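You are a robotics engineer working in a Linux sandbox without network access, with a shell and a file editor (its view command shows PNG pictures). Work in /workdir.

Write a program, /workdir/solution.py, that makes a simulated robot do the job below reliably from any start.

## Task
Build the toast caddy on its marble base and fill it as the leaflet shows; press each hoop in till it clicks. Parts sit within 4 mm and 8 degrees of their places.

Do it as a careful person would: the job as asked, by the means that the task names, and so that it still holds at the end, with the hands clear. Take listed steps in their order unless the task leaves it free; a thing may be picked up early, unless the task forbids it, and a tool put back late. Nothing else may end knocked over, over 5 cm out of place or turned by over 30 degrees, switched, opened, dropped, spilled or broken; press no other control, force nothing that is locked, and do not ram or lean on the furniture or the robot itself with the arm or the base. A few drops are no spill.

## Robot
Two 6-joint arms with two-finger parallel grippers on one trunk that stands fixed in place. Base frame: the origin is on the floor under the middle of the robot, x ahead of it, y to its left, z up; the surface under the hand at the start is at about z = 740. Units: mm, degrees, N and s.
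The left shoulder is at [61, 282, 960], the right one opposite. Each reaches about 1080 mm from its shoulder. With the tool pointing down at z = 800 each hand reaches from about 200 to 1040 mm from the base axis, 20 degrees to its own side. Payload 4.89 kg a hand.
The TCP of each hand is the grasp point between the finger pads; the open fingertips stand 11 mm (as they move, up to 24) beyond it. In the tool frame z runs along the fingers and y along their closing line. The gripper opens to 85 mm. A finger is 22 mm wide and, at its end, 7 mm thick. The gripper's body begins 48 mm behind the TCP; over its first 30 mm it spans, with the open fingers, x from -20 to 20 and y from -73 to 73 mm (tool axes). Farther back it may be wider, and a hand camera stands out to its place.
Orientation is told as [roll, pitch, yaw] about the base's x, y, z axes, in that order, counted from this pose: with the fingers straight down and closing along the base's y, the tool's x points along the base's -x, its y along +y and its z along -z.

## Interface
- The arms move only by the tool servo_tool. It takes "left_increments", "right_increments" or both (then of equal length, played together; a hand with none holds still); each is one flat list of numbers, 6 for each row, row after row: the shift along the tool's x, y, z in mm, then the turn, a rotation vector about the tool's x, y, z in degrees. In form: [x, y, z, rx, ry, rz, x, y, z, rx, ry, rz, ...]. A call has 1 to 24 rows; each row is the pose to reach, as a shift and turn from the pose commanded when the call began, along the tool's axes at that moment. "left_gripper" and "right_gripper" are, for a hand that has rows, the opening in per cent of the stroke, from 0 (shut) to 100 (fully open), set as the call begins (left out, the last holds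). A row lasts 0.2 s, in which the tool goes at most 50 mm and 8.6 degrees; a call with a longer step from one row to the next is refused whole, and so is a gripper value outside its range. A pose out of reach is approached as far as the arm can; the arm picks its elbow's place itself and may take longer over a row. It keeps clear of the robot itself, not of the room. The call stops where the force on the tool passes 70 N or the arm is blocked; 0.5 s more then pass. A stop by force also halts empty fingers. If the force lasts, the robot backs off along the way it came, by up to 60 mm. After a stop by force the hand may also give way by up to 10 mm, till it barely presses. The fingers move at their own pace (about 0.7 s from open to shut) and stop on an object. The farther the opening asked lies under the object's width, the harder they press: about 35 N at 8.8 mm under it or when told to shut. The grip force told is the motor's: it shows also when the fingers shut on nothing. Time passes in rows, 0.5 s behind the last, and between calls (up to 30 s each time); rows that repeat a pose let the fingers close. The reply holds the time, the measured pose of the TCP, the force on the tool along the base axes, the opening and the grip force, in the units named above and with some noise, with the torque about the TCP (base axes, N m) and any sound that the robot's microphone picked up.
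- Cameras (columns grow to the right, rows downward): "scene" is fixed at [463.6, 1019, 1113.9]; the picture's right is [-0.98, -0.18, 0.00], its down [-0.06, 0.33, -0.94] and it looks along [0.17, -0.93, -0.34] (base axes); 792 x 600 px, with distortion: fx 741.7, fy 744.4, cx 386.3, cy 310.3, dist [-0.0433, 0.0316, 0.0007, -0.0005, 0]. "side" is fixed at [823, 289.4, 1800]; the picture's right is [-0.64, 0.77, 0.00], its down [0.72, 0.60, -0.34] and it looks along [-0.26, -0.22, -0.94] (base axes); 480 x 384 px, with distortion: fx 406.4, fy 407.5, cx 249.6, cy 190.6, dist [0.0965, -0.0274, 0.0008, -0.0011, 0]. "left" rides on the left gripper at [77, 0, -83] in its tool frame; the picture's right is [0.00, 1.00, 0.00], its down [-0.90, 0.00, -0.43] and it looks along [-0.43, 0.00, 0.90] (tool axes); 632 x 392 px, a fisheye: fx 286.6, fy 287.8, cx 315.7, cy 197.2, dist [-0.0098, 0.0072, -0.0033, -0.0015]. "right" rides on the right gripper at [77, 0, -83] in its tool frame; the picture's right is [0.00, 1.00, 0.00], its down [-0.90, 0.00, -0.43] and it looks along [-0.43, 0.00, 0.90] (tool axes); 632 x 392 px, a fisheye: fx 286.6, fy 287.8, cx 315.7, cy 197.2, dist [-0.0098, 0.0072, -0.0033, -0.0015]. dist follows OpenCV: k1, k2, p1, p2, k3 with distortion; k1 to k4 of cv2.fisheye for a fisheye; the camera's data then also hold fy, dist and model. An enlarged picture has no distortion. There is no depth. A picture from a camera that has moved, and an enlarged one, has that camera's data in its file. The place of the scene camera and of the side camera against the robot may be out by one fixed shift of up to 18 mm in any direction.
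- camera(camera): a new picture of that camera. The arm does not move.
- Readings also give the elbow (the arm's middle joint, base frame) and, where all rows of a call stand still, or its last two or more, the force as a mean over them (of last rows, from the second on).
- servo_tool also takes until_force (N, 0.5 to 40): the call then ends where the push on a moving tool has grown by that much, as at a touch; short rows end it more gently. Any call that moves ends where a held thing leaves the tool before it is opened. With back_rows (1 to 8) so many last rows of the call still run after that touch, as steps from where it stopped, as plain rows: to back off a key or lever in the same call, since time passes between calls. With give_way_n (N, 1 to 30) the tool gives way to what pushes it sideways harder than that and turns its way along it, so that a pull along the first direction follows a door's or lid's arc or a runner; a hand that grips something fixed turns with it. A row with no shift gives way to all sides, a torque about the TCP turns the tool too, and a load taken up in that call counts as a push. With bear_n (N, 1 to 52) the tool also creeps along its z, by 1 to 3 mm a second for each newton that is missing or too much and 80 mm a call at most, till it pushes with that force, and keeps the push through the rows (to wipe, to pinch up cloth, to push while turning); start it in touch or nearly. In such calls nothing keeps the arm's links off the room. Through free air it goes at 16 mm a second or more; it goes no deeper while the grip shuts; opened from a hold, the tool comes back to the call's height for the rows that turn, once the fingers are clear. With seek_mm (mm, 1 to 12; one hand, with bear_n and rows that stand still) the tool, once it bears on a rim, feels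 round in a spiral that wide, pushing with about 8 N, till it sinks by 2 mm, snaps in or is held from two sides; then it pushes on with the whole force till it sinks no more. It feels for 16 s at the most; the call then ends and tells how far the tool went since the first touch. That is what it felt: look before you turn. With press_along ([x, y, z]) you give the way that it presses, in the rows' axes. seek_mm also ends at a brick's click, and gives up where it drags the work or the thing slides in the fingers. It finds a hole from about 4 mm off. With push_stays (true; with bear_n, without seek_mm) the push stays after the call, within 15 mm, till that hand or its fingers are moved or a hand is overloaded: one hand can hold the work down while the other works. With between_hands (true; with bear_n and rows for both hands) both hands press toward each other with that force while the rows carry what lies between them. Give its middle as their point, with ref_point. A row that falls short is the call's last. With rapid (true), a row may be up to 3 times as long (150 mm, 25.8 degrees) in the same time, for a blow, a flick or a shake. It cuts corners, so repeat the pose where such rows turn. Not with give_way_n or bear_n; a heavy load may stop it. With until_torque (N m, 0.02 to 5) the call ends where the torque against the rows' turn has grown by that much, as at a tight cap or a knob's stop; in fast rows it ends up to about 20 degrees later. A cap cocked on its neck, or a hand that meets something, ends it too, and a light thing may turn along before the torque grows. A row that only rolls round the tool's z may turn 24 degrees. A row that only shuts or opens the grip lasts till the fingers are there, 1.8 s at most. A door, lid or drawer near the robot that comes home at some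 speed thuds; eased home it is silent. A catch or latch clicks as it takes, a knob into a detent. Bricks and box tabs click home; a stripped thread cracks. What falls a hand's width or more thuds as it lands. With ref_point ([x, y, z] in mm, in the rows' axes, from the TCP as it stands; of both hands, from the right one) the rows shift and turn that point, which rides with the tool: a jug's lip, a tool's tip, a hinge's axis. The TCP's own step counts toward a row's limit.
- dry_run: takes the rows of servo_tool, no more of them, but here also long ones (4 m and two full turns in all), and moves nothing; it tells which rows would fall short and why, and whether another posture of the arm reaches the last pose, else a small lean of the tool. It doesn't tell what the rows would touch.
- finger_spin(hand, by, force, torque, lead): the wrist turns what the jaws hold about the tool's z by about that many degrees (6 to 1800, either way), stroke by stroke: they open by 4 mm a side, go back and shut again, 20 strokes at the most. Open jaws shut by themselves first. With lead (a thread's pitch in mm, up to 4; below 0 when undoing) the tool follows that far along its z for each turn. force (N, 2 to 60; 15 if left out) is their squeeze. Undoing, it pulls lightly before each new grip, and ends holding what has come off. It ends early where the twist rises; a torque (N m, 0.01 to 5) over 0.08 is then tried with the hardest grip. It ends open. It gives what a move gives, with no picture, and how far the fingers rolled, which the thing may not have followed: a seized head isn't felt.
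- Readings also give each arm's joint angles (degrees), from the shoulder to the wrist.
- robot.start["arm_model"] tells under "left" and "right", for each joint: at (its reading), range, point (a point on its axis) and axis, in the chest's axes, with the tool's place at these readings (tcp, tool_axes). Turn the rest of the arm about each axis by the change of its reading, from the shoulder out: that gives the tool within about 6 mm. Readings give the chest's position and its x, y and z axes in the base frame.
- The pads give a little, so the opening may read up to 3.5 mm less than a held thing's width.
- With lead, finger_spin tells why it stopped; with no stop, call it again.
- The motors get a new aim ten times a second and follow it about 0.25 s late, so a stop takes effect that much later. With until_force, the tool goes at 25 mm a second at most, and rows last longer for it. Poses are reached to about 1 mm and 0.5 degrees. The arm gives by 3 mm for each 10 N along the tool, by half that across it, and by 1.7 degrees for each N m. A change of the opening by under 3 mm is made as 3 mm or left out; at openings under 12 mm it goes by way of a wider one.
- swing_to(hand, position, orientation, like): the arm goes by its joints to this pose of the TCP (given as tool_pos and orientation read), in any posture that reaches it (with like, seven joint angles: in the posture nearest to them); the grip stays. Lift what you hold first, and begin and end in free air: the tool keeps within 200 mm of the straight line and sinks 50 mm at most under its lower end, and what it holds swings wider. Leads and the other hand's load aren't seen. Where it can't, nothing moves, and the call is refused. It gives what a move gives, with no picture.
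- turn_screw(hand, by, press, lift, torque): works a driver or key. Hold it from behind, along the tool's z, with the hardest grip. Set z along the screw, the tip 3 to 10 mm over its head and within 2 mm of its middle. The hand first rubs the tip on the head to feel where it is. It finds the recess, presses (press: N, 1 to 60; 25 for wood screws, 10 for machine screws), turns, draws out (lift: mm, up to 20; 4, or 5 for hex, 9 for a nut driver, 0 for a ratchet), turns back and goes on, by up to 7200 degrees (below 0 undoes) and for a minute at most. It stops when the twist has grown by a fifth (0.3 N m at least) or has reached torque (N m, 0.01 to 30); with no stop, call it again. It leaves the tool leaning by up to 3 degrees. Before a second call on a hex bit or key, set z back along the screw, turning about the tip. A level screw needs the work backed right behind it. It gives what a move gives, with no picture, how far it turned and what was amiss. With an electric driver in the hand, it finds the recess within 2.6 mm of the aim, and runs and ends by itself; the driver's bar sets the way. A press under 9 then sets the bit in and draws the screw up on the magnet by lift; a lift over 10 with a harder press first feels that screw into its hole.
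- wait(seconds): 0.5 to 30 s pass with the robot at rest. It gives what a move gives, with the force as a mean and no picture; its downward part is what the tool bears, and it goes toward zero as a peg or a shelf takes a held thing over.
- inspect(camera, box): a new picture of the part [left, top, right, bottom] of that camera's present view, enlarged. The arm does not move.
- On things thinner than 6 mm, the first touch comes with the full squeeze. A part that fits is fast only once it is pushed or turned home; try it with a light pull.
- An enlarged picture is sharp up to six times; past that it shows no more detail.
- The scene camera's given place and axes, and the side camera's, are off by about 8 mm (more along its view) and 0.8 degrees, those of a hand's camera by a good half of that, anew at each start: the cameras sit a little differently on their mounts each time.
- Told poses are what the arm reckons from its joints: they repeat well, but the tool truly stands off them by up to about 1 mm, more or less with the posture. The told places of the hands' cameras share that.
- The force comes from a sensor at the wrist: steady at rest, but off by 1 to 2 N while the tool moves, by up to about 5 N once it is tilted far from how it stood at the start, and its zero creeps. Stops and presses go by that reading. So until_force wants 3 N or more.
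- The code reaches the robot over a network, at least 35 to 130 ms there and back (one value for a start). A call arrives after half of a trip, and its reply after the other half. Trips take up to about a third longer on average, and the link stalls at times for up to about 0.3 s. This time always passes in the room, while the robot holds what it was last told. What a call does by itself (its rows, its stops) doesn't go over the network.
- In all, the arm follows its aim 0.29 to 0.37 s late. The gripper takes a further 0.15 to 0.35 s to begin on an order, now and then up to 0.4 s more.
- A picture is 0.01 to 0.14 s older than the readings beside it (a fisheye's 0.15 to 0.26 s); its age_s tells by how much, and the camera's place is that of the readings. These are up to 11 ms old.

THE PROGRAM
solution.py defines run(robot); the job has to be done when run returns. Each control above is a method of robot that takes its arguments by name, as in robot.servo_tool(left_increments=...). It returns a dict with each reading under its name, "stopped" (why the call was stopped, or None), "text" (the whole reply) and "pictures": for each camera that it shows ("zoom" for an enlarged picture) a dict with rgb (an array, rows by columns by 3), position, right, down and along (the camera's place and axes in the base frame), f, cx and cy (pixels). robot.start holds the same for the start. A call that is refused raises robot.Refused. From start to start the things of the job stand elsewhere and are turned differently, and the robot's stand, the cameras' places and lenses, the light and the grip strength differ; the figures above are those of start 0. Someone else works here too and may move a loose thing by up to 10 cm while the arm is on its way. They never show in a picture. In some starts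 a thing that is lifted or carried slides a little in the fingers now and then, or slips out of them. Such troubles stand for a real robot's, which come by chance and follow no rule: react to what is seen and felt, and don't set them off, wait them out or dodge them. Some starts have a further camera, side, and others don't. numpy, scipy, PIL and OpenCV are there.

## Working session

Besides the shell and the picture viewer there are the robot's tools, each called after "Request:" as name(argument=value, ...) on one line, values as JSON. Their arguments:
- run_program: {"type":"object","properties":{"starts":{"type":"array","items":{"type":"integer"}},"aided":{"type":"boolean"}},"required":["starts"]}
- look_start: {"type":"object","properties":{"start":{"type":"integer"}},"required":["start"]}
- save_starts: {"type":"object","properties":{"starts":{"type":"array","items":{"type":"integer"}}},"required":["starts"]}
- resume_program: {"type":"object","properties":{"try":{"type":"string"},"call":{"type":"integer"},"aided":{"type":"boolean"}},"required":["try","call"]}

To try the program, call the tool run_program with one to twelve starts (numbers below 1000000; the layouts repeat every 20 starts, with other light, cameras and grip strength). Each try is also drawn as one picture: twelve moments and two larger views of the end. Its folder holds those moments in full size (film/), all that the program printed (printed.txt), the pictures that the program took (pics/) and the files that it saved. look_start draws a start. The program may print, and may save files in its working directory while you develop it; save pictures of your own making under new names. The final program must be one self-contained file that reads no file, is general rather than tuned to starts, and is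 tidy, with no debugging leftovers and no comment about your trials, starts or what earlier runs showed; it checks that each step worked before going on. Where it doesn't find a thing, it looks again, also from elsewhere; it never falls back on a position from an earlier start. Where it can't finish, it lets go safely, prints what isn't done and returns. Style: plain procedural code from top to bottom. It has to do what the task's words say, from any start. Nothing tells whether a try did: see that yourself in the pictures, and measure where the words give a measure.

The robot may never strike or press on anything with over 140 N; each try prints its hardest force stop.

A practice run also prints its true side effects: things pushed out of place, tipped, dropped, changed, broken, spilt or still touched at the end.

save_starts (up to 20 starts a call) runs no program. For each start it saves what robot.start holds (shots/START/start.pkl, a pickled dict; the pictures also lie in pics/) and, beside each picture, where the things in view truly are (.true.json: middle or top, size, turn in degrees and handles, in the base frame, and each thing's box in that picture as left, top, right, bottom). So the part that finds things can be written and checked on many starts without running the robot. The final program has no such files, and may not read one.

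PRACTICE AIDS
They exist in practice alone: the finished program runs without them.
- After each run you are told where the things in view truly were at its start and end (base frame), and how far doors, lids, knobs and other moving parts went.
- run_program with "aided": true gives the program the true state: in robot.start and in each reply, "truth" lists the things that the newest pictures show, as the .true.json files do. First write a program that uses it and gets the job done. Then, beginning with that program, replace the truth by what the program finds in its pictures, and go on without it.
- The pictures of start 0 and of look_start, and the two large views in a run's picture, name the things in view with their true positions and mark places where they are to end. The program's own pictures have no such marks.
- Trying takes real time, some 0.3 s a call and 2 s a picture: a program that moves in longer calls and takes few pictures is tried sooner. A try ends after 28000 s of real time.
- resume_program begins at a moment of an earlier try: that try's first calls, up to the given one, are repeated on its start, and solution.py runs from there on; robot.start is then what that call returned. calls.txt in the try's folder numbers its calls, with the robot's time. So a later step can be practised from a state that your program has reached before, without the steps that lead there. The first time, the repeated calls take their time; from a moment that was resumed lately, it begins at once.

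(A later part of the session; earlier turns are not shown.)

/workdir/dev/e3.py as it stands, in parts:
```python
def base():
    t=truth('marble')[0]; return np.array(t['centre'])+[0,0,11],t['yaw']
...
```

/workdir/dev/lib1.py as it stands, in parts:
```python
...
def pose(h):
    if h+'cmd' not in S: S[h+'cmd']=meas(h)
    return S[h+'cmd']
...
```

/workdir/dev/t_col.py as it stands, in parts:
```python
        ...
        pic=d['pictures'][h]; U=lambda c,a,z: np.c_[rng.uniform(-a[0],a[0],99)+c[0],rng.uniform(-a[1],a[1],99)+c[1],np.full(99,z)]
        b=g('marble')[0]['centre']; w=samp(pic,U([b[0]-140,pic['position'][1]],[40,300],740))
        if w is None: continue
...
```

View /workdir/v/a.png

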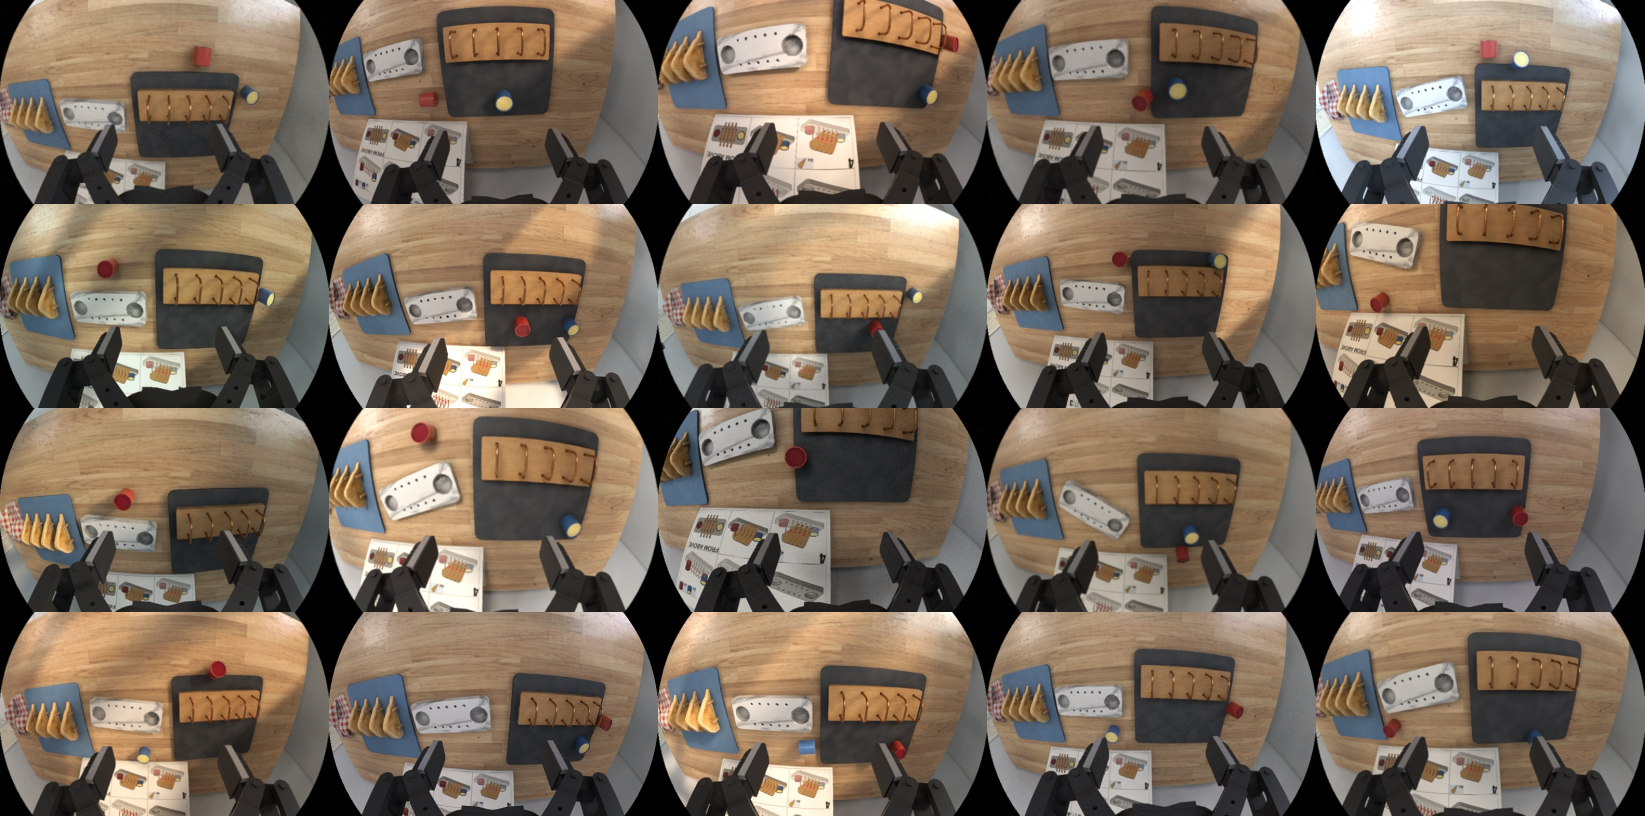

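```bash
cd /workdir; mkdir -p src; cat > src/a_head.py <<'E'
"""Builds the toast caddy as the leaflet shows: five hoops, two pots, four slices of toast.

Parts are found with the hand cameras: roughly by matching their plan in a picture laid flat on
the table, then exactly by fitting their outline to the edges in enlarged pictures.
A pose is a pair (position, rotation matrix) in the base frame; units are mm, degrees and N.
"""
import cv2
import numpy as np
from scipy.ndimage import gaussian_filter1d, maximum_filter1d
from scipy.spatial.transform import Rotation

# ---------------------------------------------------------------- sizes of the parts

TABLE_Z = 740.0
BOARD_HEIGHT = 10.0
BASE_SIZE = (95.0, 226.0, 22.0)
STAND_SIZE = (84.0, 250.0, 14.0)
STAND_PITCH = 50.0
HOOP_PITCH = 24.0
HOOP_SPAN = 60.0
HOOP_HEIGHT = 66.5
HOOP_BEND = 18.0
WIRE = 5.0
HOLE_RADIUS = 2.95
HOLE_DEPTH = 16.0
WELL_OFFSET = 83.0
WELL_DEPTH = 16.0
POT_SIZE = 44.0
TOAST_THICKNESS = 12.0
TOAST_HEIGHT = 76.0
TOAST_PEAK_X = 7.0
TOAST_PITCH = 66.0
TOAST_PROFILE = np.array([
    (-67.5, 0), (67.5, 0), (66.3, 16.7), (62.8, 29.2), (55.1, 41.3), (45.5, 50.9), (34.0, 59.9),
    (22.5, 68.9), (14.8, 73.8), (7.1, 75.8), (-0.6, 73.8), (-7.3, 68.5), (-19.8, 55.1),
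    (-31.3, 41.3), (-38.0, 34.4), (-44.7, 22.8), (-50.5, 16.7), (-61.1, 10.9), (-64.9, 6.1)])

HANDS = ("left", "right")
STROKE = 85.0
UP = np.array([0.0, 0.0, 1.0])
DOWN = np.diag([-1.0, 1.0, -1.0])

state = {}


# ---------------------------------------------------------------- geometry

def unit(vectors):
    return vectors / (np.linalg.norm(vectors, axis=-1, keepdims=True) + 1e-12)


def turn(vector):
    """The rotation matrix of a rotation vector."""
    return Rotation.from_rotvec(np.array(vector, float), degrees=True).as_matrix()


def turn_vector(rotation):
    return Rotation.from_matrix(rotation).as_rotvec(degrees=True)


def yawed(angle):
    return turn([0, 0, angle])


def heading(direction):
    return np.degrees(np.arctan2(direction[1], direction[0]))


def wrapped(angle, period=360.0):
    return (angle + period / 2) % period - period / 2


def angle_between(first, second):
    return np.degrees(np.arccos(np.clip(unit(first) @ unit(second), -1, 1)))


def placed(pose, points):
    """Points given in the frame of the pose, in the outer frame."""
    return pose[0] + np.asarray(points, float) @ pose[1].T


def local(pose, points):
    return (np.asarray(points, float) - pose[0]) @ pose[1]


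def compose(outer, inner):
    return placed(outer, inner[0]), outer[1] @ inner[1]


def inverse(pose):
    return -pose[0] @ pose[1], pose[1].T


def shifted(pose, offset):
    return placed(pose, offset), pose[1]


def box_corners(low, high):
    return np.array([(x, y, z) for x in (low[0], high[0]) for y in (low[1], high[1])
                     for z in (low[2], high[2])], float)


def fingertip_reach(opening):
    """How far the fingertips stand beyond the TCP: they swing on an arc as they shut."""
    return 24.0 - 13.0 * (max(opening - 8.0, 0.0) / (STROKE - 8.0)) ** 2.3

E
cat > src/c_vision.py <<'E'

# ---------------------------------------------------------------- pictures

def camera_pose(picture):
    axes = np.column_stack([picture["right"], picture["down"], picture["along"]])
    return np.array(picture["position"], float), Rotation.from_matrix(axes).as_matrix()


def make_view(hand, picture):
    """A hand camera's picture with the pose and opening that its hand had."""
    view = dict(picture, hand=hand, opening=state["reply"][hand + "_width"])
    view["tool"] = compose(camera_pose(picture), inverse(state["told_mount"][hand]))
    view["image"] = cv2.GaussianBlur(picture["rgb"].astype(np.float32), (0, 0), 0.7)
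    return view


def eye_pose(view):
    return compose(view["tool"], state["mount"][view["hand"]])


def project(view, points):
    x, y, z = np.moveaxis(local(eye_pose(view), points), -1, 0)
    if view.get("model") == "fisheye":
        radius = np.hypot(x, y) + 1e-9
        angle = np.minimum(np.arctan2(radius, z), 1.4)
        scale = angle * np.polyval([*view["dist"][::-1], 1], angle ** 2) / radius
    else:
        scale = 1 / np.maximum(z, 1.0)
    return np.stack([x * scale * view["f"] + view["cx"],
                     y * scale * view.get("fy", view["f"]) + view["cy"]], -1)


def behind_gripper(view, points):
    eye = state["mount"][view["hand"]][0]
    rays = local(view["tool"], points) - eye
    tip, half = fingertip_reach(view["opening"]), view["opening"] / 2
    hidden = np.zeros(rays.shape[:-1], bool)
    for x in (20.0, 11.0, 0.0, -11.0):
        part = (x - eye[0]) / np.minimum(rays[..., 0], -1e-6)
        y, z = abs(eye[1] + part * rays[..., 1]), eye[2] + part * rays[..., 2]
        finger = (x < 20) & (z < tip + 2) & (y > half - 2) & (y < half + 16)
        links = (z < tip - 33) & (y < 78) & (y > half - 4 + z - (tip - 38))
        hidden |= (part < 1) & (finger | links | (z < -45) & (y < 78))
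    return hidden


def sample(view, points):
    """The colours at which a two-dimensional array of points is seen, and which of them are seen."""
    pixels = project(view, points).astype(np.float32)
    height, width = view["image"].shape[:2]
    u, v = pixels[..., 0], pixels[..., 1]
    seen = (u > 1) & (u < width - 2) & (v > 1) & (v < height - 2) & ~behind_gripper(view, points)
    if view.get("model") == "fisheye":
        seen &= np.hypot(u - view["cx"], v - view["cy"]) < 1.08 * view["f"]
    return cv2.remap(view["image"], u, v, cv2.INTER_LINEAR, borderMode=cv2.BORDER_REPLICATE), seen


def flat_grid(low, high, z, cell):
    x, y = np.meshgrid(np.arange(low[0], high[0], cell), np.arange(low[1], high[1], cell), indexing="ij")
    return np.stack([x, y, np.full_like(x, z)], -1)


def lay_flat(views, grid):
    """The pictures laid on a level grid, each cell from the camera that is nearest above it."""
    image = np.zeros(grid.shape, np.float32)
    nearest = np.full(grid.shape[:2], np.inf)
    for view in views:
        colours, seen = sample(view, grid)
        distance = np.linalg.norm(grid - eye_pose(view)[0], axis=-1)
        better = seen & (distance < nearest)
        image[better], nearest[better] = colours[better], distance[better]
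    return image, np.isfinite(nearest)


# ---------------------------------------------------------------- colours

def ratio(colours, first, second):
    return np.log((colours[..., first] + 8) / (colours[..., second] + 8))


def lightness(colours):
    return np.log(colours.mean(-1) + 8)


def warmth(colours):
    return ratio(colours, 0, 2)


def ramp(values, low, high):
    return np.clip((values - low) / (high - low), 0, 1)


def marble_likeness(colours):
    return 0.3 * lightness(colours) - abs(warmth(colours) - 0.05)


def hole_likeness(colours):
    return -colours.mean(-1) / 200


def copper_likeness(colours):
    return warmth(colours) + ratio(colours, 0, 1) - 0.5 * np.maximum(lightness(colours), 4.2)


def red_likeness(colours):
    return ramp(ratio(colours, 0, 1) + 0.6 * np.minimum(ratio(colours, 2, 1), 0), 0.15, 0.55)


def blue_likeness(colours):
    return ramp(-warmth(colours), 0.05, 0.75)


def toast_likeness(colours):
    return np.clip(-ratio(colours, 2, 1), -0.1, 0.7) * 1.5


# ---------------------------------------------------------------- outlines
# An outline function takes the eye's place in the part's frame. It returns groups of
# (points, outward normals across the line of sight, likeness function, half width of a wire or 0).

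def rounded_rectangle(width, length, radius):
    corners = []
    for quarter, (x, y) in enumerate([(1, 1), (-1, 1), (-1, -1), (1, -1)]):
        angles = np.radians(90 * quarter + np.linspace(0, 90, 4))
        centre = np.array([x * (width / 2 - radius), y * (length / 2 - radius)])
        corners.append(centre + radius * np.column_stack([np.cos(angles), np.sin(angles)]))
    return np.vstack(corners)


def circle(radius, count):
    angles = np.linspace(0, 2 * np.pi, count, endpoint=False)
    return radius * np.column_stack([np.cos(angles), np.sin(angles)])


def along_polygon(corners, spacing):
    """Evenly spread points on a closed counter-clockwise polygon, and its direction at each."""
    sides = np.roll(corners, -1, 0) - corners
    lengths = np.linalg.norm(sides, axis=1)
    ends = np.cumsum(lengths)
    stations = np.arange(spacing / 2, ends[-1], spacing)
    side = np.searchsorted(ends, stations)
    directions = unit(sides)[side]
    points = corners[side] + directions * (stations - ends[side] + lengths[side])[:, None]
    return np.pad(points, ((0, 0), (0, 1))), np.pad(directions, ((0, 0), (0, 1)))


def across_sight(points, directions, outward, eye):
    normals = unit(np.cross(directions, points - eye))
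    return normals * np.sign(np.sum(normals * outward, axis=1))[:, None]


def prism_silhouette(corners, bottom, top, eye, spacing):
    """The silhouette of a polygon drawn out along z."""
    rim, directions = along_polygon(corners, spacing)
    outward = np.cross(directions, UP)
    facing = np.sum(outward * (eye - rim), axis=1) > 0
    points, normals = [], []
    for z, side in ((top, 1), (bottom, -1)):
        edge = facing != ((eye[2] - z) * side > 0)
        points.append(rim[edge] + z * UP)
        normals.append(across_sight(points[-1], directions[edge], outward[edge] + side * UP, eye))
    sides = np.roll(corners, -1, 0) - corners
    side_normals = unit(np.column_stack([sides[:, 1], -sides[:, 0]]))
    side_facing = np.sum(side_normals * (eye[:2] - corners), axis=1) > 0
    heights = np.linspace(bottom, top, max(int((top - bottom) / spacing), 3) + 2)[1:-1]
    for i in np.flatnonzero(side_facing != np.roll(side_facing, 1)):
        points.append(np.column_stack([np.tile(corners[i], (len(heights), 1)), heights]))
        normals.append(across_sight(points[-1], UP, np.append(side_normals[i] + side_normals[i - 1], 0), eye))
    return np.vstack(points), np.vstack(normals)


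def hole_places(slot):
    y = (slot - 2) * HOOP_PITCH
    return np.array([(-HOOP_SPAN / 2, y, 0), (HOOP_SPAN / 2, y, 0)])


def base_outline(eye):
    """The frame is in the middle of the top face."""
    width, length, height = BASE_SIZE
    groups = [(*prism_silhouette(rounded_rectangle(width, length, 15), -height, 0, eye, 5), marble_likeness, 0)]
    free = [hole_places(slot) for slot in range(5) if slot not in state["hoops"]]
    if free:
        ring, directions = along_polygon(circle(HOLE_RADIUS, 48), np.pi * HOLE_RADIUS / 6)
        holes = np.vstack(free)
        points = (holes[:, None] + ring - 1.4 * UP).reshape(-1, 3)
        normals = across_sight(points, np.tile(directions, (len(holes), 1)), np.tile(ring, (len(holes), 1)), eye)
        groups.append((points, normals, hole_likeness, 0))
    return groups


def stand_outline(eye):
    """The frame is in the middle of the top face."""
    width, length, height = STAND_SIZE
    return [(*prism_silhouette(rounded_rectangle(width, length, 5), -height, 0, eye, 5), warmth, 0)]


def hoop_line():
    """Points along the middle of the wire. The frame is between the feet, x along the bar, z up."""
    bar = HOOP_HEIGHT - WIRE / 2
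    angles = np.radians(np.arange(0, 90, 9))
    half = [(HOOP_SPAN / 2, z) for z in np.arange(2, bar - HOOP_BEND - 1, 2.5)]
    half += list(np.array([HOOP_SPAN / 2, bar]) + HOOP_BEND * (np.column_stack([np.cos(angles), np.sin(angles)]) - 1))
    half += [(x, bar) for x in np.arange(HOOP_SPAN / 2 - HOOP_BEND, 1, -2.5)]
    return np.array([(x, 0, z) for x, z in half] + [(-x, 0, z) for x, z in half[::-1]])


def hoop_outline(eye, buried=0.0):
    line = hoop_line()
    normals = unit(np.cross(np.gradient(line, axis=0), line - eye))
    clear = line[:, 2] > buried + 2 * (buried > 0)
    groups = [(line[clear], normals[clear], copper_likeness, WIRE / 2)]
    if not buried:
        for x in (-HOOP_SPAN / 2, HOOP_SPAN / 2):
            foot = np.array([x, 0, 0])
            away = unit((foot - eye) * [1, 1, 0]) * (1 if eye[2] < 0 else -1)
            outward = np.array([yawed(angle) @ away for angle in np.linspace(-30, 30, 7)])
            points = foot + outward * WIRE / 2
            groups.append((points, across_sight(points, np.cross(UP, outward), outward - UP, eye), copper_likeness, 0))
    return groups


def toast_outline(eye):
    """The frame is in the middle of the cut edge, x away from the tail, z up."""
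    axes = np.array([[1, 0, 0], [0, 0, 1], [0, -1, 0]], float)
    half = TOAST_THICKNESS / 2
    points, normals = prism_silhouette(TOAST_PROFILE, -half, half, axes @ eye, 2.5)
    return [(points @ axes, normals @ axes, toast_likeness, 0)]


def pot_outline(eye, likeness):
    """The frame is in the pot's middle, z towards its mouth."""
    half = POT_SIZE / 2
    return [(*prism_silhouette(circle(half, 90), -half, half, eye, 2.5), likeness, 0)]


# ---------------------------------------------------------------- fitting outlines to edges

EDGE_STEP = 0.15


def edge_table(outline, pose, view, reach):
    """For each visible point of the outline, how strong an edge lies at each offset along its normal."""
    eye = eye_pose(view)[0]
    count = int(reach / EDGE_STEP)
    all_points, all_normals, tables = [], [], []
    for points, normals, likeness, half_width in outline(local(pose, eye)):
        if not len(points):
            continue
        points, normals = placed(pose, points), normals @ pose[1].T
        margin = int(round(half_width / EDGE_STEP))
        offsets = np.arange(-count - margin - 8, count + margin + 9) * EDGE_STEP
        colours, seen = sample(view, points[:, None] + offsets[:, None] * normals[:, None])
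        pixel = np.linalg.norm(pose[0] - eye) / view["f"]
        blur = max(pixel, 0.25) / EDGE_STEP
        fall = -gaussian_filter1d(likeness(colours), blur, axis=1, order=1) * 3.2 * blur
        fall = np.where(seen, fall, 0)[:, 8:-8]
        if margin:
            outer, inner = np.maximum(fall[:, 2 * margin:], 0), np.maximum(-fall[:, :-2 * margin], 0)
            fall = np.sqrt(outer * inner)
        visible = seen[:, len(offsets) // 2]
        all_points.append(points[visible])
        all_normals.append(normals[visible])
        tables.append(np.maximum(fall[visible], 0))
    return np.vstack(all_points), np.vstack(all_normals), np.vstack(tables)


def motion_rows(points, normals, frame):
    """How far each point goes along its normal for a shift (mm) and turn (degrees) of the frame."""
    return np.hstack([normals @ frame[1], np.radians(np.cross(points - frame[0], normals) @ frame[1])])


def nudged(pose, change):
    return compose(pose, (change[:3], turn(change[3:])))


def strongest_edges(table):
    middle = table.shape[1] // 2
    offsets = np.arange(table.shape[1]) - middle
    best = np.argmax(np.sqrt(table) * (1 - 0.4 * (offsets / middle) ** 2), axis=1)
    strength = table[np.arange(len(table)), best]
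    return offsets[best] * EDGE_STEP, ramp(strength, 0.03, 0.15) * (abs(offsets[best]) < middle)


def robust_solve(rows, offsets, weights, spread, drift, scale):
    """Least squares that ignores stray edges and keeps drift + result within about the spread of zero."""
    stiffness = (scale / np.maximum(spread, 1e-3)) ** 2
    change = np.zeros(rows.shape[1])
    for _ in range(6):
        trust = weights / (1 + ((offsets - rows @ change) / scale) ** 2) ** 2
        change = np.linalg.solve(rows.T @ (rows * trust[:, None]) + np.diag(stiffness),
                                 rows.T @ (trust * offsets) - stiffness * drift)
    return change


def search_edges(rows, table, spread):
    """The change of pose, within about the spread, that puts the most points on edges."""
    random = np.random.default_rng(0)
    middle = table.shape[1] // 2
    kept = np.zeros((1, 6))
    for shrink, slack in ((1.0, 1.2), (0.4, 0.7), (0.15, 0.4)):
        merit = maximum_filter1d(np.sqrt(np.minimum(table, 0.5)), 2 * int(slack / EDGE_STEP) + 1, axis=1)
        merit[:, [0, -1]] = 0
        changes = np.vstack([kept, kept[random.integers(len(kept), size=1500)]
                             + random.normal(size=(1500, 6)) * spread * shrink])
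        columns = np.clip(np.rint(changes @ rows.T / EDGE_STEP).astype(int) + middle, 0, 2 * middle)
        score = merit[np.arange(len(table)), columns].mean(1)
        score *= 1 - 0.004 * np.sum((changes / np.maximum(spread, 1e-3)) ** 2, axis=1)
        kept = changes[np.argsort(-score)[:15]]
    return kept[0]


def fit(outline, pose, views, spread, pivot=(0, 0, 0)):
    """Fits an outline to the views, starting from a pose that is off by about the spread
    (mm along and degrees about the part's axes, through the pivot).
    Returns the pose and the share of the outline that lies on edges."""
    spread, pivot = np.array(spread, float), np.array(pivot, float)
    frame, drift, support = shifted(pose, pivot), np.zeros(6), 0.0
    for reach in (2.5 * max(spread[:3].max(), 0.7 * spread[3:].max()) + 2, 2.0, 1.2, 1.0):
        parts = [edge_table(outline, shifted(frame, -pivot), view, reach) for view in views]
        points, normals, table = (np.vstack(column) for column in zip(*parts))
        if len(points) < 12:
            return pose, 0.0
        rows = motion_rows(points, normals, frame)
        if reach > 2.0:
            change = search_edges(rows, table, spread)
        else:
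            offsets, weights = strongest_edges(table)
            change = robust_solve(rows, offsets, weights, spread, drift, reach / 2.5)
            support = np.mean(weights * (abs(offsets - rows @ change) < 0.7))
        frame, drift = nudged(frame, change), drift + change
    return shifted(frame, -pivot), support


def calibrate(hand, base, views, base_spread):
    """Finds the camera's true place on its hand together with the base's pose, from views of the base."""
    spread = np.array([*base_spread, 4, 4, 4, 0.6, 0.6, 0.6])
    poses = [fit(base_outline, base, [view], (5, 5, 4, 0.7, 0.7, 1.5)) for view in views]
    marks = box_corners((-40, -90, 0), (40, 90, 0))[::2]
    sightings = [(view, local(eye_pose(view), placed(pose, marks))) for view, (pose, support) in zip(views, poses)
                 if support > 0.45]
    if len(sightings) < 3:
        return base, 0.0
    drift, support = np.zeros(12), 0.0
    for reach in (None, None, None, 1.5, 1.0, 1.0):
        rows, offsets, weights = [], [], []
        for view, seen_marks in sightings:
            eye = eye_pose(view)
            if reach is None:
                points = np.repeat(placed(base, marks), 2, axis=0)
                sight = np.repeat(unit(seen_marks @ eye[1].T), 2, axis=0)
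                normals = unit(np.cross(sight, np.tile(eye[1].T[:2], (len(marks), 1))))
                found, weight = np.sum((eye[0] - points) * normals, axis=1), np.full(len(points), 30.0)
            else:
                points, normals, table = edge_table(base_outline, base, view, reach)
                found, weight = strongest_edges(table)
            rows.append(np.hstack([motion_rows(points, normals, base), -motion_rows(points, normals, eye)]))
            offsets.append(found)
            weights.append(weight)
        rows, offsets, weights = np.vstack(rows), np.concatenate(offsets), np.concatenate(weights)
        scale = 0.6 if reach else 20.0
        change = robust_solve(rows, offsets, weights * (0.04 if reach else scale ** 2 / 60), spread, drift, scale)
        base, state["mount"][hand] = nudged(base, change[:6]), nudged(state["mount"][hand], change[6:])
        drift += change
        support = np.mean(weights * (abs(offsets - rows @ change) < 0.7))
    return base, support


# ---------------------------------------------------------------- finding parts roughly

def patch(low, high, spacing=2.0):
    return flat_grid(low, high, 0, spacing)[..., :2].reshape(-1, 2) + spacing / 2


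def border(width, length, inner, outer):
    points = patch((-width / 2 - outer, -length / 2 - outer), (width / 2 + outer, length / 2 + outer))
    return points[(abs(points[:, 0]) > width / 2 + inner) | (abs(points[:, 1]) > length / 2 + inner)]


def match_plan(grid, layers, yaws, count=1):
    """Where on the grid a plan fits best. A layer is (feature image, points of the plan, weight);
    the score is the weighted sum of each feature's mean at its points. Returns [(score, pose)]."""
    cell = grid[1, 0, 0] - grid[0, 0, 0]
    best, best_yaw = np.full(grid.shape[:2], -np.inf), np.zeros(grid.shape[:2])
    for yaw in yaws:
        score = 0
        for feature, points, weight in layers:
            cells = np.rint(points @ yawed(yaw)[:2, :2].T / cell).astype(int)
            half = abs(cells).max(0)
            kernel = np.zeros(2 * half + 1, np.float32)
            np.add.at(kernel, tuple((cells + half).T), weight / len(points))
            score = score + cv2.filter2D(feature.astype(np.float32), -1, kernel, borderType=cv2.BORDER_CONSTANT)
        best_yaw[score > best] = yaw
        best = np.maximum(best, score)
    matches = []
    for _ in range(count):
        at = np.unravel_index(np.argmax(best), best.shape)
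        matches.append((best[at], (grid[at].copy(), yawed(best_yaw[at]))))
        best[np.linalg.norm(grid - grid[at], axis=-1) < 15] = -np.inf
    return matches


def table_grid(z, cell):
    return flat_grid((330, -700), (980, 720), z, cell)


def spot_base(views):
    """Likely poses of the marble base: a pale, colourless slab with ten dark holes."""
    width, length, height = BASE_SIZE
    grid = table_grid(state["table"] + height, 2.0)
    image, seen = lay_flat(views, grid)
    light = lightness(image)
    pale = seen * ramp(abs(warmth(image) - 0.05), 0.35, 0.1) * ramp(light - np.median(light[seen]), -0.6, -0.1)
    dots = cv2.morphologyEx(light, cv2.MORPH_BLACKHAT, np.ones((7, 7), np.uint8))
    dots = cv2.dilate(seen * ramp(dots, 0.1, 0.5).astype(np.float32), np.ones((3, 3), np.uint8))
    holes = np.vstack([hole_places(slot) for slot in range(5)])[:, :2]
    layers = [(pale, patch((-width / 2, -length / 2), (width / 2, length / 2)), 1.0),
              (pale, border(width, length, 6, 22), -1.0),
              (dots, holes, 0.6), (dots, holes[:-2] + [0, HOOP_PITCH / 2], -0.4)]
    return [pose for _, pose in match_plan(grid, layers, np.arange(-88, 92, 4), 3)]


def spot_stand(views):
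    """The likely pose of the hoops' wooden stand on its black board."""
    width, length, height = STAND_SIZE
    grid = table_grid(state["table"] + BOARD_HEIGHT + height, 3.0)
    image, seen = lay_flat(views, grid)
    light = lightness(image)
    wood = seen * ramp(warmth(image), 0.15, 0.45)
    black = seen * (1 - wood) * ramp(light - np.median(light[seen]), -0.2, -0.6)
    layers = [(wood, patch((-width / 2, -length / 2), (width / 2, length / 2)), 1.0),
              (black, border(width, length, 4, 22), 1.0)]
    return match_plan(grid, layers, np.arange(-88, 92, 4))[0]


def spot_rack(views):
    """The likely pose of the blue cooling board, at the middle of its top."""
    grid = table_grid(state["table"] + BOARD_HEIGHT, 3.0)
    image, seen = lay_flat(views, grid)
    light = lightness(image)
    blue = seen * ramp(-warmth(image), 0.0, 0.2) * ramp(light - np.median(light[seen]), -0.9, -0.6)
    layers = [(blue, border(240, 240, 0, 28), 1.0), (blue, border(300, 300, 2, 24), -1.0)]
    return match_plan(grid, layers, np.arange(-44, 46, 2))[0]

E
cat > dev/off.py <<'E'
import sys,json,glob,pickle,time,os
for f in sorted(glob.glob('/workdir/src/[a-w]*.py')): exec(compile(open(f).read(),f,'exec'))
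def things(s):
    seen={}
    for f in glob.glob(f'/workdir/shots/{s}/pics/*.true.json'):
        for t in json.load(open(f))['things']: seen[(t['name'],tuple(t['centre']))]=t
    return list(seen.values())
def setup(d):
    state.clear(); state.update(reply=d,told_mount={},mount={},hoops=set(),table=740.)
    for h in HANDS:
        tool=(np.array(d[h+'_tool_pos']),Rotation.from_euler('xyz',d[h+'_orientation'],degrees=True).as_matrix()@DOWN)
        state['told_mount'][h]=state['mount'][h]=compose(inverse(tool),camera_pose(d['pictures'][h]))
def draw(view,outline,pose,im=None,col=(0,255,0)):
    im=view['rgb'][:,:,::-1].copy() if im is None else im
    for p,n,l,hw in outline(local(pose,eye_pose(view)[0])):
        for q in ([p] if not hw else [p+n*hw,p-n*hw]):
            P=placed(pose,q)
            for (u,v),hid in zip(project(view,P),behind_gripper(view,P)): cv2.circle(im,(int(u*16),int(v*16)),20,(0,0,255) if hid else col,-1,cv2.LINE_AA,4)
    return im
def sheet(ims,cols,cell,out='/workdir/v/a.png'):
    ims=[cv2.resize(i,(cell,int(cell*i.shape[0]/i.shape[1])),interpolation=cv2.INTER_AREA) for i in ims]; rows=[]
    for i in range(0,len(ims),cols):
        r=ims[i:i+cols]; c=np.zeros((max(x.shape[0] for x in r),cell*cols,3),np.uint8)
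        for j,x in enumerate(r): c[:x.shape[0],j*cell:(j+1)*cell]=x
        rows.append(c)
    cv2.imwrite(out,np.vstack(rows))
def ps(pose): return '%s %s'%(pose[0].round(1),Rotation.from_matrix(pose[1]).as_euler('xyz',degrees=True).round(1))
np.set_printoptions(suppress=True,linewidth=160)
E
cat > dev/t1.py <<'E'
exec(open('/workdir/dev/off.py').read())
for s in range(0,40):
    d=pickle.load(open(f'shots/{s}/start.pkl','rb')); setup(d); T=things(s); g=lambda n:[t for t in T if n in t['name']][0]
    V=[make_view(h,d['pictures'][h]) for h in HANDS]; t=time.time()
    b=spot_base(V)[0]; sc,st=spot_stand(V); rc,rk=spot_rack(V)
    e=lambda p,t,o=0,off=0:'%s %3d'%((p[0]-t['centre']+[off,0,0])[:2].round(),wrapped(heading(p[1][:,0])-t['yaw']-o))
    print(s,'base',e(b,g('marble')),'stand',round(sc,2),e(st,g('black'),90,60),'rack',round(rc,2),e(rk,g('cooling'),90),round(time.time()-t,1))
E
python3 dev/t1.py
```

```text
0 base [ 4. -1.]   0 stand 1.78 [2. 4.]   0 rack 0.87 [ 2. -3.]   0 3.2
1 base [0. 7.]   2 stand 1.77 [ 1. -1.]  -1 rack 0.89 [-3.  5.]   0 3.2
2 base [-4. -3.]   2 stand 1.72 [-7. -1.]  -1 rack 0.82 [ 0. -6.]   0 3.1
3 base [0. 6.]   0 stand 1.76 [ 4. -1.]   0 rack 0.87 [-6.  2.]   0 3.2
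4 base [-1. -7.]  -3 stand 1.84 [-1. -7.]   0 rack 0.8 [-6. -2.]  -1 3.3
5 base [-4. -4.]   2 stand 1.7 [-5. -2.]   0 rack 0.85 [5. 0.]   0 3.3
6 base [ 0. -6.]   1 stand 1.79 [ 1. -4.]   0 rack 0.76 [ 7. -8.]   0 3.3
7 base [ 1. -1.]  -4 stand 1.87 [2. 0.]   0 rack 0.93 [-10.  -1.]   0 3.4
8 base [-6. -3.]  -4 stand 1.71 [ 3. -4.]   0 rack 0.61 [-9. -2.]   0 3.5
9 base [-2. -5.]   2 stand 1.7 [-2. -4.]  -2 rack 0.81 [ 1. -7.]   0 3.8
10 base [-10. -11.]  -2 stand 1.83 [ -1. -14.]   1 rack 0.85 [-12.  -8.]   0 3.7
11 base [0. 5.]   1 stand 1.8 [ 1. -1.]   1 rack 0.79 [-6. -1.]   0 3.6
12 base [ 1. -1.]   3 stand 1.8 [ 0. -5.]   0 rack 0.86 [3. 0.]   0 4.2
13 base [-1. 10.]   2 stand 1.71 [6. 4.]   0 rack 0.87 [-5.  0.]   1 3.8
14 base [-2.  6.]   0 stand 1.7 [3. 3.]   0 rack 0.77 [-9.  2.]   0 3.6
15 base [-6. -1.]   2 stand 1.76 [-2. -9.]   1 rack 0.81 [3. 3.]   0 3.7
16 base [-8. -7.]   0 stand 1.77 [1. 3.]   1 rack 0.76 [-5. -1.]  -1 3.7
17 base [-1.  1.]  -2 stand 1.89 [1. 0.]   0 rack 0.91 [-5.  8.]   1 3.8
18 base [-5.  0.]  -1 stand 1.76 [-6. -3.]   2 rack 0.94 [-5.  3.]   0 3.7
19 base [1. 3.]  -1 stand 1.76 [ 0. -3.]   3 rack 0.86 [-3. -3.]   0 3.4
20 base [-10.   5.]   0 stand 1.71 [-7. -2.]   0 rack 0.89 [-7. -3.]   0 3.5
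21 base [ 4. -1.]  -2 stand 1.72 [ 4. -2.]   3 rack 0.89 [ 0. -1.]   0 3.3
22 base [-6.  5.]   2 stand 1.49 [-4.  5.]  -1 rack 0.87 [-3.  3.]   0 3.3
23 base [-4.  0.]   0 stand 1.8 [-2. -4.]   0 rack 0.9 [-3. -7.]   0 3.3
24 base [-5.  3.]   1 stand 1.77 [-1.  2.]   0 rack 0.91 [-3.  4.]  -1 3.4
25 base [-8.  6.]  -2 stand 1.78 [-5.  1.]   0 rack 0.76 [-4.  3.]   2 3.5
26 base [-2.  4.]   1 stand 1.68 [1. 5.]   0 rack 0.88 [1. 1.]   0 3.6
27 base [  3. -14.]   4 stand 1.57 [-4. -3.]   0 rack 0.85 [  2. -10.]   0 3.4
28 base [2. 3.]   0 stand 1.75 [ 3. -1.]   0 rack 0.92 [0. 4.]   0 3.5
29 base [-6. -1.]   2 stand 1.61 [-2. -1.]  -2 rack 0.89 [-8. -4.]   0 3.6
30 base [-10.   5.]   2 stand 1.65 [-10.  -5.]   1 rack 0.89 [ 0. -2.]   0 3.4
31 base [-4. -3.]   1 stand 1.7 [-5. -4.]   1 rack 0.85 [-3. -1.]   0 3.8
32 base [-3.  7.]  -1 stand 1.58 [-3.  7.]  -4 rack 0.89 [-3.  0.]   0 3.7
33 base [ 3. -2.]  -2 stand 1.73 [ 0. -6.]   0 rack 0.87 [1. 3.]   1 3.8
34 base [-8. -2.]   0 stand 1.89 [-9. -3.]   0 rack 0.89 [-3. -1.]   0 3.7
35 base [ 4. -1.]  -2 stand 1.56 [ 7. -6.]   1 rack 0.83 [-9. -3.]   0 3.7
36 base [2. 1.]   0 stand 1.76 [ 1. -6.]   1 rack 0.94 [ 4. -1.]  -1 3.6
37 base [-1. -5.]   2 stand 1.68 [ 4. -6.]   0 rack 0.89 [ 1. -4.]  -1 3.8
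38 base [-3.  2.]   3 stand 1.84 [-3.  3.]   2 rack 0.85 [ 1. -6.]   0 3.7
39 base [-3. -5.]  -1 stand 1.81 [-3. -9.]  -1 rack 0.85 [-9. -9.]   0 3.8
```

```bash
cd /workdir && ls -la . src dev runs && cat src/a_head.py
```

```text
.:
total 88
drwxr-xr-x  9 agent agent  4096 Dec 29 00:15 .
drwxr-xr-x 22 root  root   4096 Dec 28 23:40 ..
drwxr-xr-x  2 agent agent  4096 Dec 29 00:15 dev
-rw-r--r--  1 agent agent   922 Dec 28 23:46 leaf.py
-rwxr-xr-x  1 agent agent   700 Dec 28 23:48 m.py
drwxr-xr-x  2 agent agent  4096 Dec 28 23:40 pics
drwxr-xr-x 11 agent agent  4096 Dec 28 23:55 runs
drwxr-xr-x 42 agent agent  4096 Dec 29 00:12 shots
-rw-r--r--  1 agent agent  7367 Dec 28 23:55 solution.py
drwxr-xr-x  2 agent agent  4096 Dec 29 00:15 src
drwxr-xr-x  3 agent agent  4096 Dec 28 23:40 start0
-rw-r--r--  1 agent agent   606 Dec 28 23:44 summ.py
-rw-r--r--  1 agent agent 30294 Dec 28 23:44 summ.txt
drwxr-xr-x  2 agent agent  4096 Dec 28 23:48 v

dev:
total 48
drwxr-xr-x 2 agent agent 4096 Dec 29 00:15 .
drwxr-xr-x 9 agent agent 4096 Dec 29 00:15 ..
-rw-r--r-- 1 agent agent 1174 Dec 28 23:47 e1.py
-rw-r--r-- 1 agent agent 1849 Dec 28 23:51 e2.py
-rw-r--r-- 1 agent agent 3048 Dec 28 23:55 e3.py
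-rw-r--r-- 1 agent agent 2937 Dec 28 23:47 lib0.py
-rw-r--r-- 1 agent agent 4319 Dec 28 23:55 lib1.py
-rw-r--r-- 1 agent agent 1683 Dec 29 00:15 off.py
-rw-r--r-- 1 agent agent  580 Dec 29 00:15 t1.py
-rw-r--r-- 1 agent agent 2417 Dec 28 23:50 t_cal.py
-rw-r--r-- 1 agent agent 2139 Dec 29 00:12 t_col.py

runs:
total 44
drwxr-xr-x 11 agent agent 4096 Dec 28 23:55 .
drwxr-xr-x  9 agent agent 4096 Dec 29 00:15 ..
drwxr-xr-x  4 agent agent 4096 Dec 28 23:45 002_start1
drwxr-xr-x  4 agent agent 4096 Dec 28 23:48 003_start3
drwxr-xr-x  4 agent agent 4096 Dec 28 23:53 004_start3
drwxr-xr-x  4 agent agent 4096 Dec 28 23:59 005_start10
drwxr-xr-x  4 agent agent 4096 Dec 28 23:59 005_start11
drwxr-xr-x  4 agent agent 4096 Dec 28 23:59 005_start12
drwxr-xr-x  4 agent agent 4096 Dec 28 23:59 005_start6
drwxr-xr-x  4 agent agent 4096 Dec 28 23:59 005_start7
drwxr-xr-x  4 agent agent 4096 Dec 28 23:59 005_start8

src:
total 32
drwxr-xr-x 2 agent agent  4096 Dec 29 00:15 .
drwxr-xr-x 9 agent agent  4096 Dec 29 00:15 ..
-rw-r--r-- 1 agent agent  2990 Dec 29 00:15 a_head.py
-rw-r--r-- 1 agent agent 20239 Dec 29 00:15 c_vision.py
"""Builds the toast caddy as the leaflet shows: five hoops, two pots, four slices of toast.

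Parts are found with the hand cameras: roughly by matching their plan in a picture laid flat on
the table, then exactly by fitting their outline to the edges in enlarged pictures.
A pose is a pair (position, rotation matrix) in the base frame; units are mm, degrees and N.
"""
import cv2
import numpy as np
from scipy.ndimage import gaussian_filter1d, maximum_filter1d
from scipy.spatial.transform import Rotation

# ---------------------------------------------------------------- sizes of the parts

TABLE_Z = 740.0
BOARD_HEIGHT = 10.0
BASE_SIZE = (95.0, 226.0, 22.0)
STAND_SIZE = (84.0, 250.0, 14.0)
STAND_PITCH = 50.0
HOOP_PITCH = 24.0
HOOP_SPAN = 60.0
HOOP_HEIGHT = 66.5
HOOP_BEND = 18.0
WIRE = 5.0
HOLE_RADIUS = 2.95
HOLE_DEPTH = 16.0
WELL_OFFSET = 83.0
WELL_DEPTH = 16.0
POT_SIZE = 44.0
TOAST_THICKNESS = 12.0
TOAST_HEIGHT = 76.0
TOAST_PEAK_X = 7.0
TOAST_PITCH = 66.0
TOAST_PROFILE = np.array([
    (-67.5, 0), (67.5, 0), (66.3, 16.7), (62.8, 29.2), (55.1, 41.3), (45.5, 50.9), (34.0, 59.9),
    (22.5, 68.9), (14.8, 73.8), (7.1, 75.8), (-0.6, 73.8), (-7.3, 68.5), (-19.8, 55.1),
    (-31.3, 41.3), (-38.0, 34.4), (-44.7, 22.8), (-50.5, 16.7), (-61.1, 10.9), (-64.9, 6.1)])

HANDS = ("left", "right")
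STROKE = 85.0
UP = np.array([0.0, 0.0, 1.0])
DOWN = np.diag([-1.0, 1.0, -1.0])

state = {}


# ---------------------------------------------------------------- geometry

def unit(vectors):
    return vectors / (np.linalg.norm(vectors, axis=-1, keepdims=True) + 1e-12)


def turn(vector):
    """The rotation matrix of a rotation vector."""
    return Rotation.from_rotvec(np.array(vector, float), degrees=True).as_matrix()


def turn_vector(rotation):
    return Rotation.from_matrix(rotation).as_rotvec(degrees=True)


def yawed(angle):
    return turn([0, 0, angle])


def heading(direction):
    return np.degrees(np.arctan2(direction[1], direction[0]))


def wrapped(angle, period=360.0):
    return (angle + period / 2) % period - period / 2


def angle_between(first, second):
    return np.degrees(np.arccos(np.clip(unit(first) @ unit(second), -1, 1)))


def placed(pose, points):
    """Points given in the frame of the pose, in the outer frame."""
    return pose[0] + np.asarray(points, float) @ pose[1].T


def local(pose, points):
    return (np.asarray(points, float) - pose[0]) @ pose[1]


def compose(outer, inner):
    return placed(outer, inner[0]), outer[1] @ inner[1]


def inverse(pose):
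    return -pose[0] @ pose[1], pose[1].T


def shifted(pose, offset):
    return placed(pose, offset), pose[1]


def box_corners(low, high):
    return np.array([(x, y, z) for x in (low[0], high[0]) for y in (low[1], high[1])
                     for z in (low[2], high[2])], float)


def fingertip_reach(opening):
    """How far the fingertips stand beyond the TCP: they swing on an arc as they shut."""
    return 24.0 - 13.0 * (max(opening - 8.0, 0.0) / (STROKE - 8.0)) ** 2.3
```

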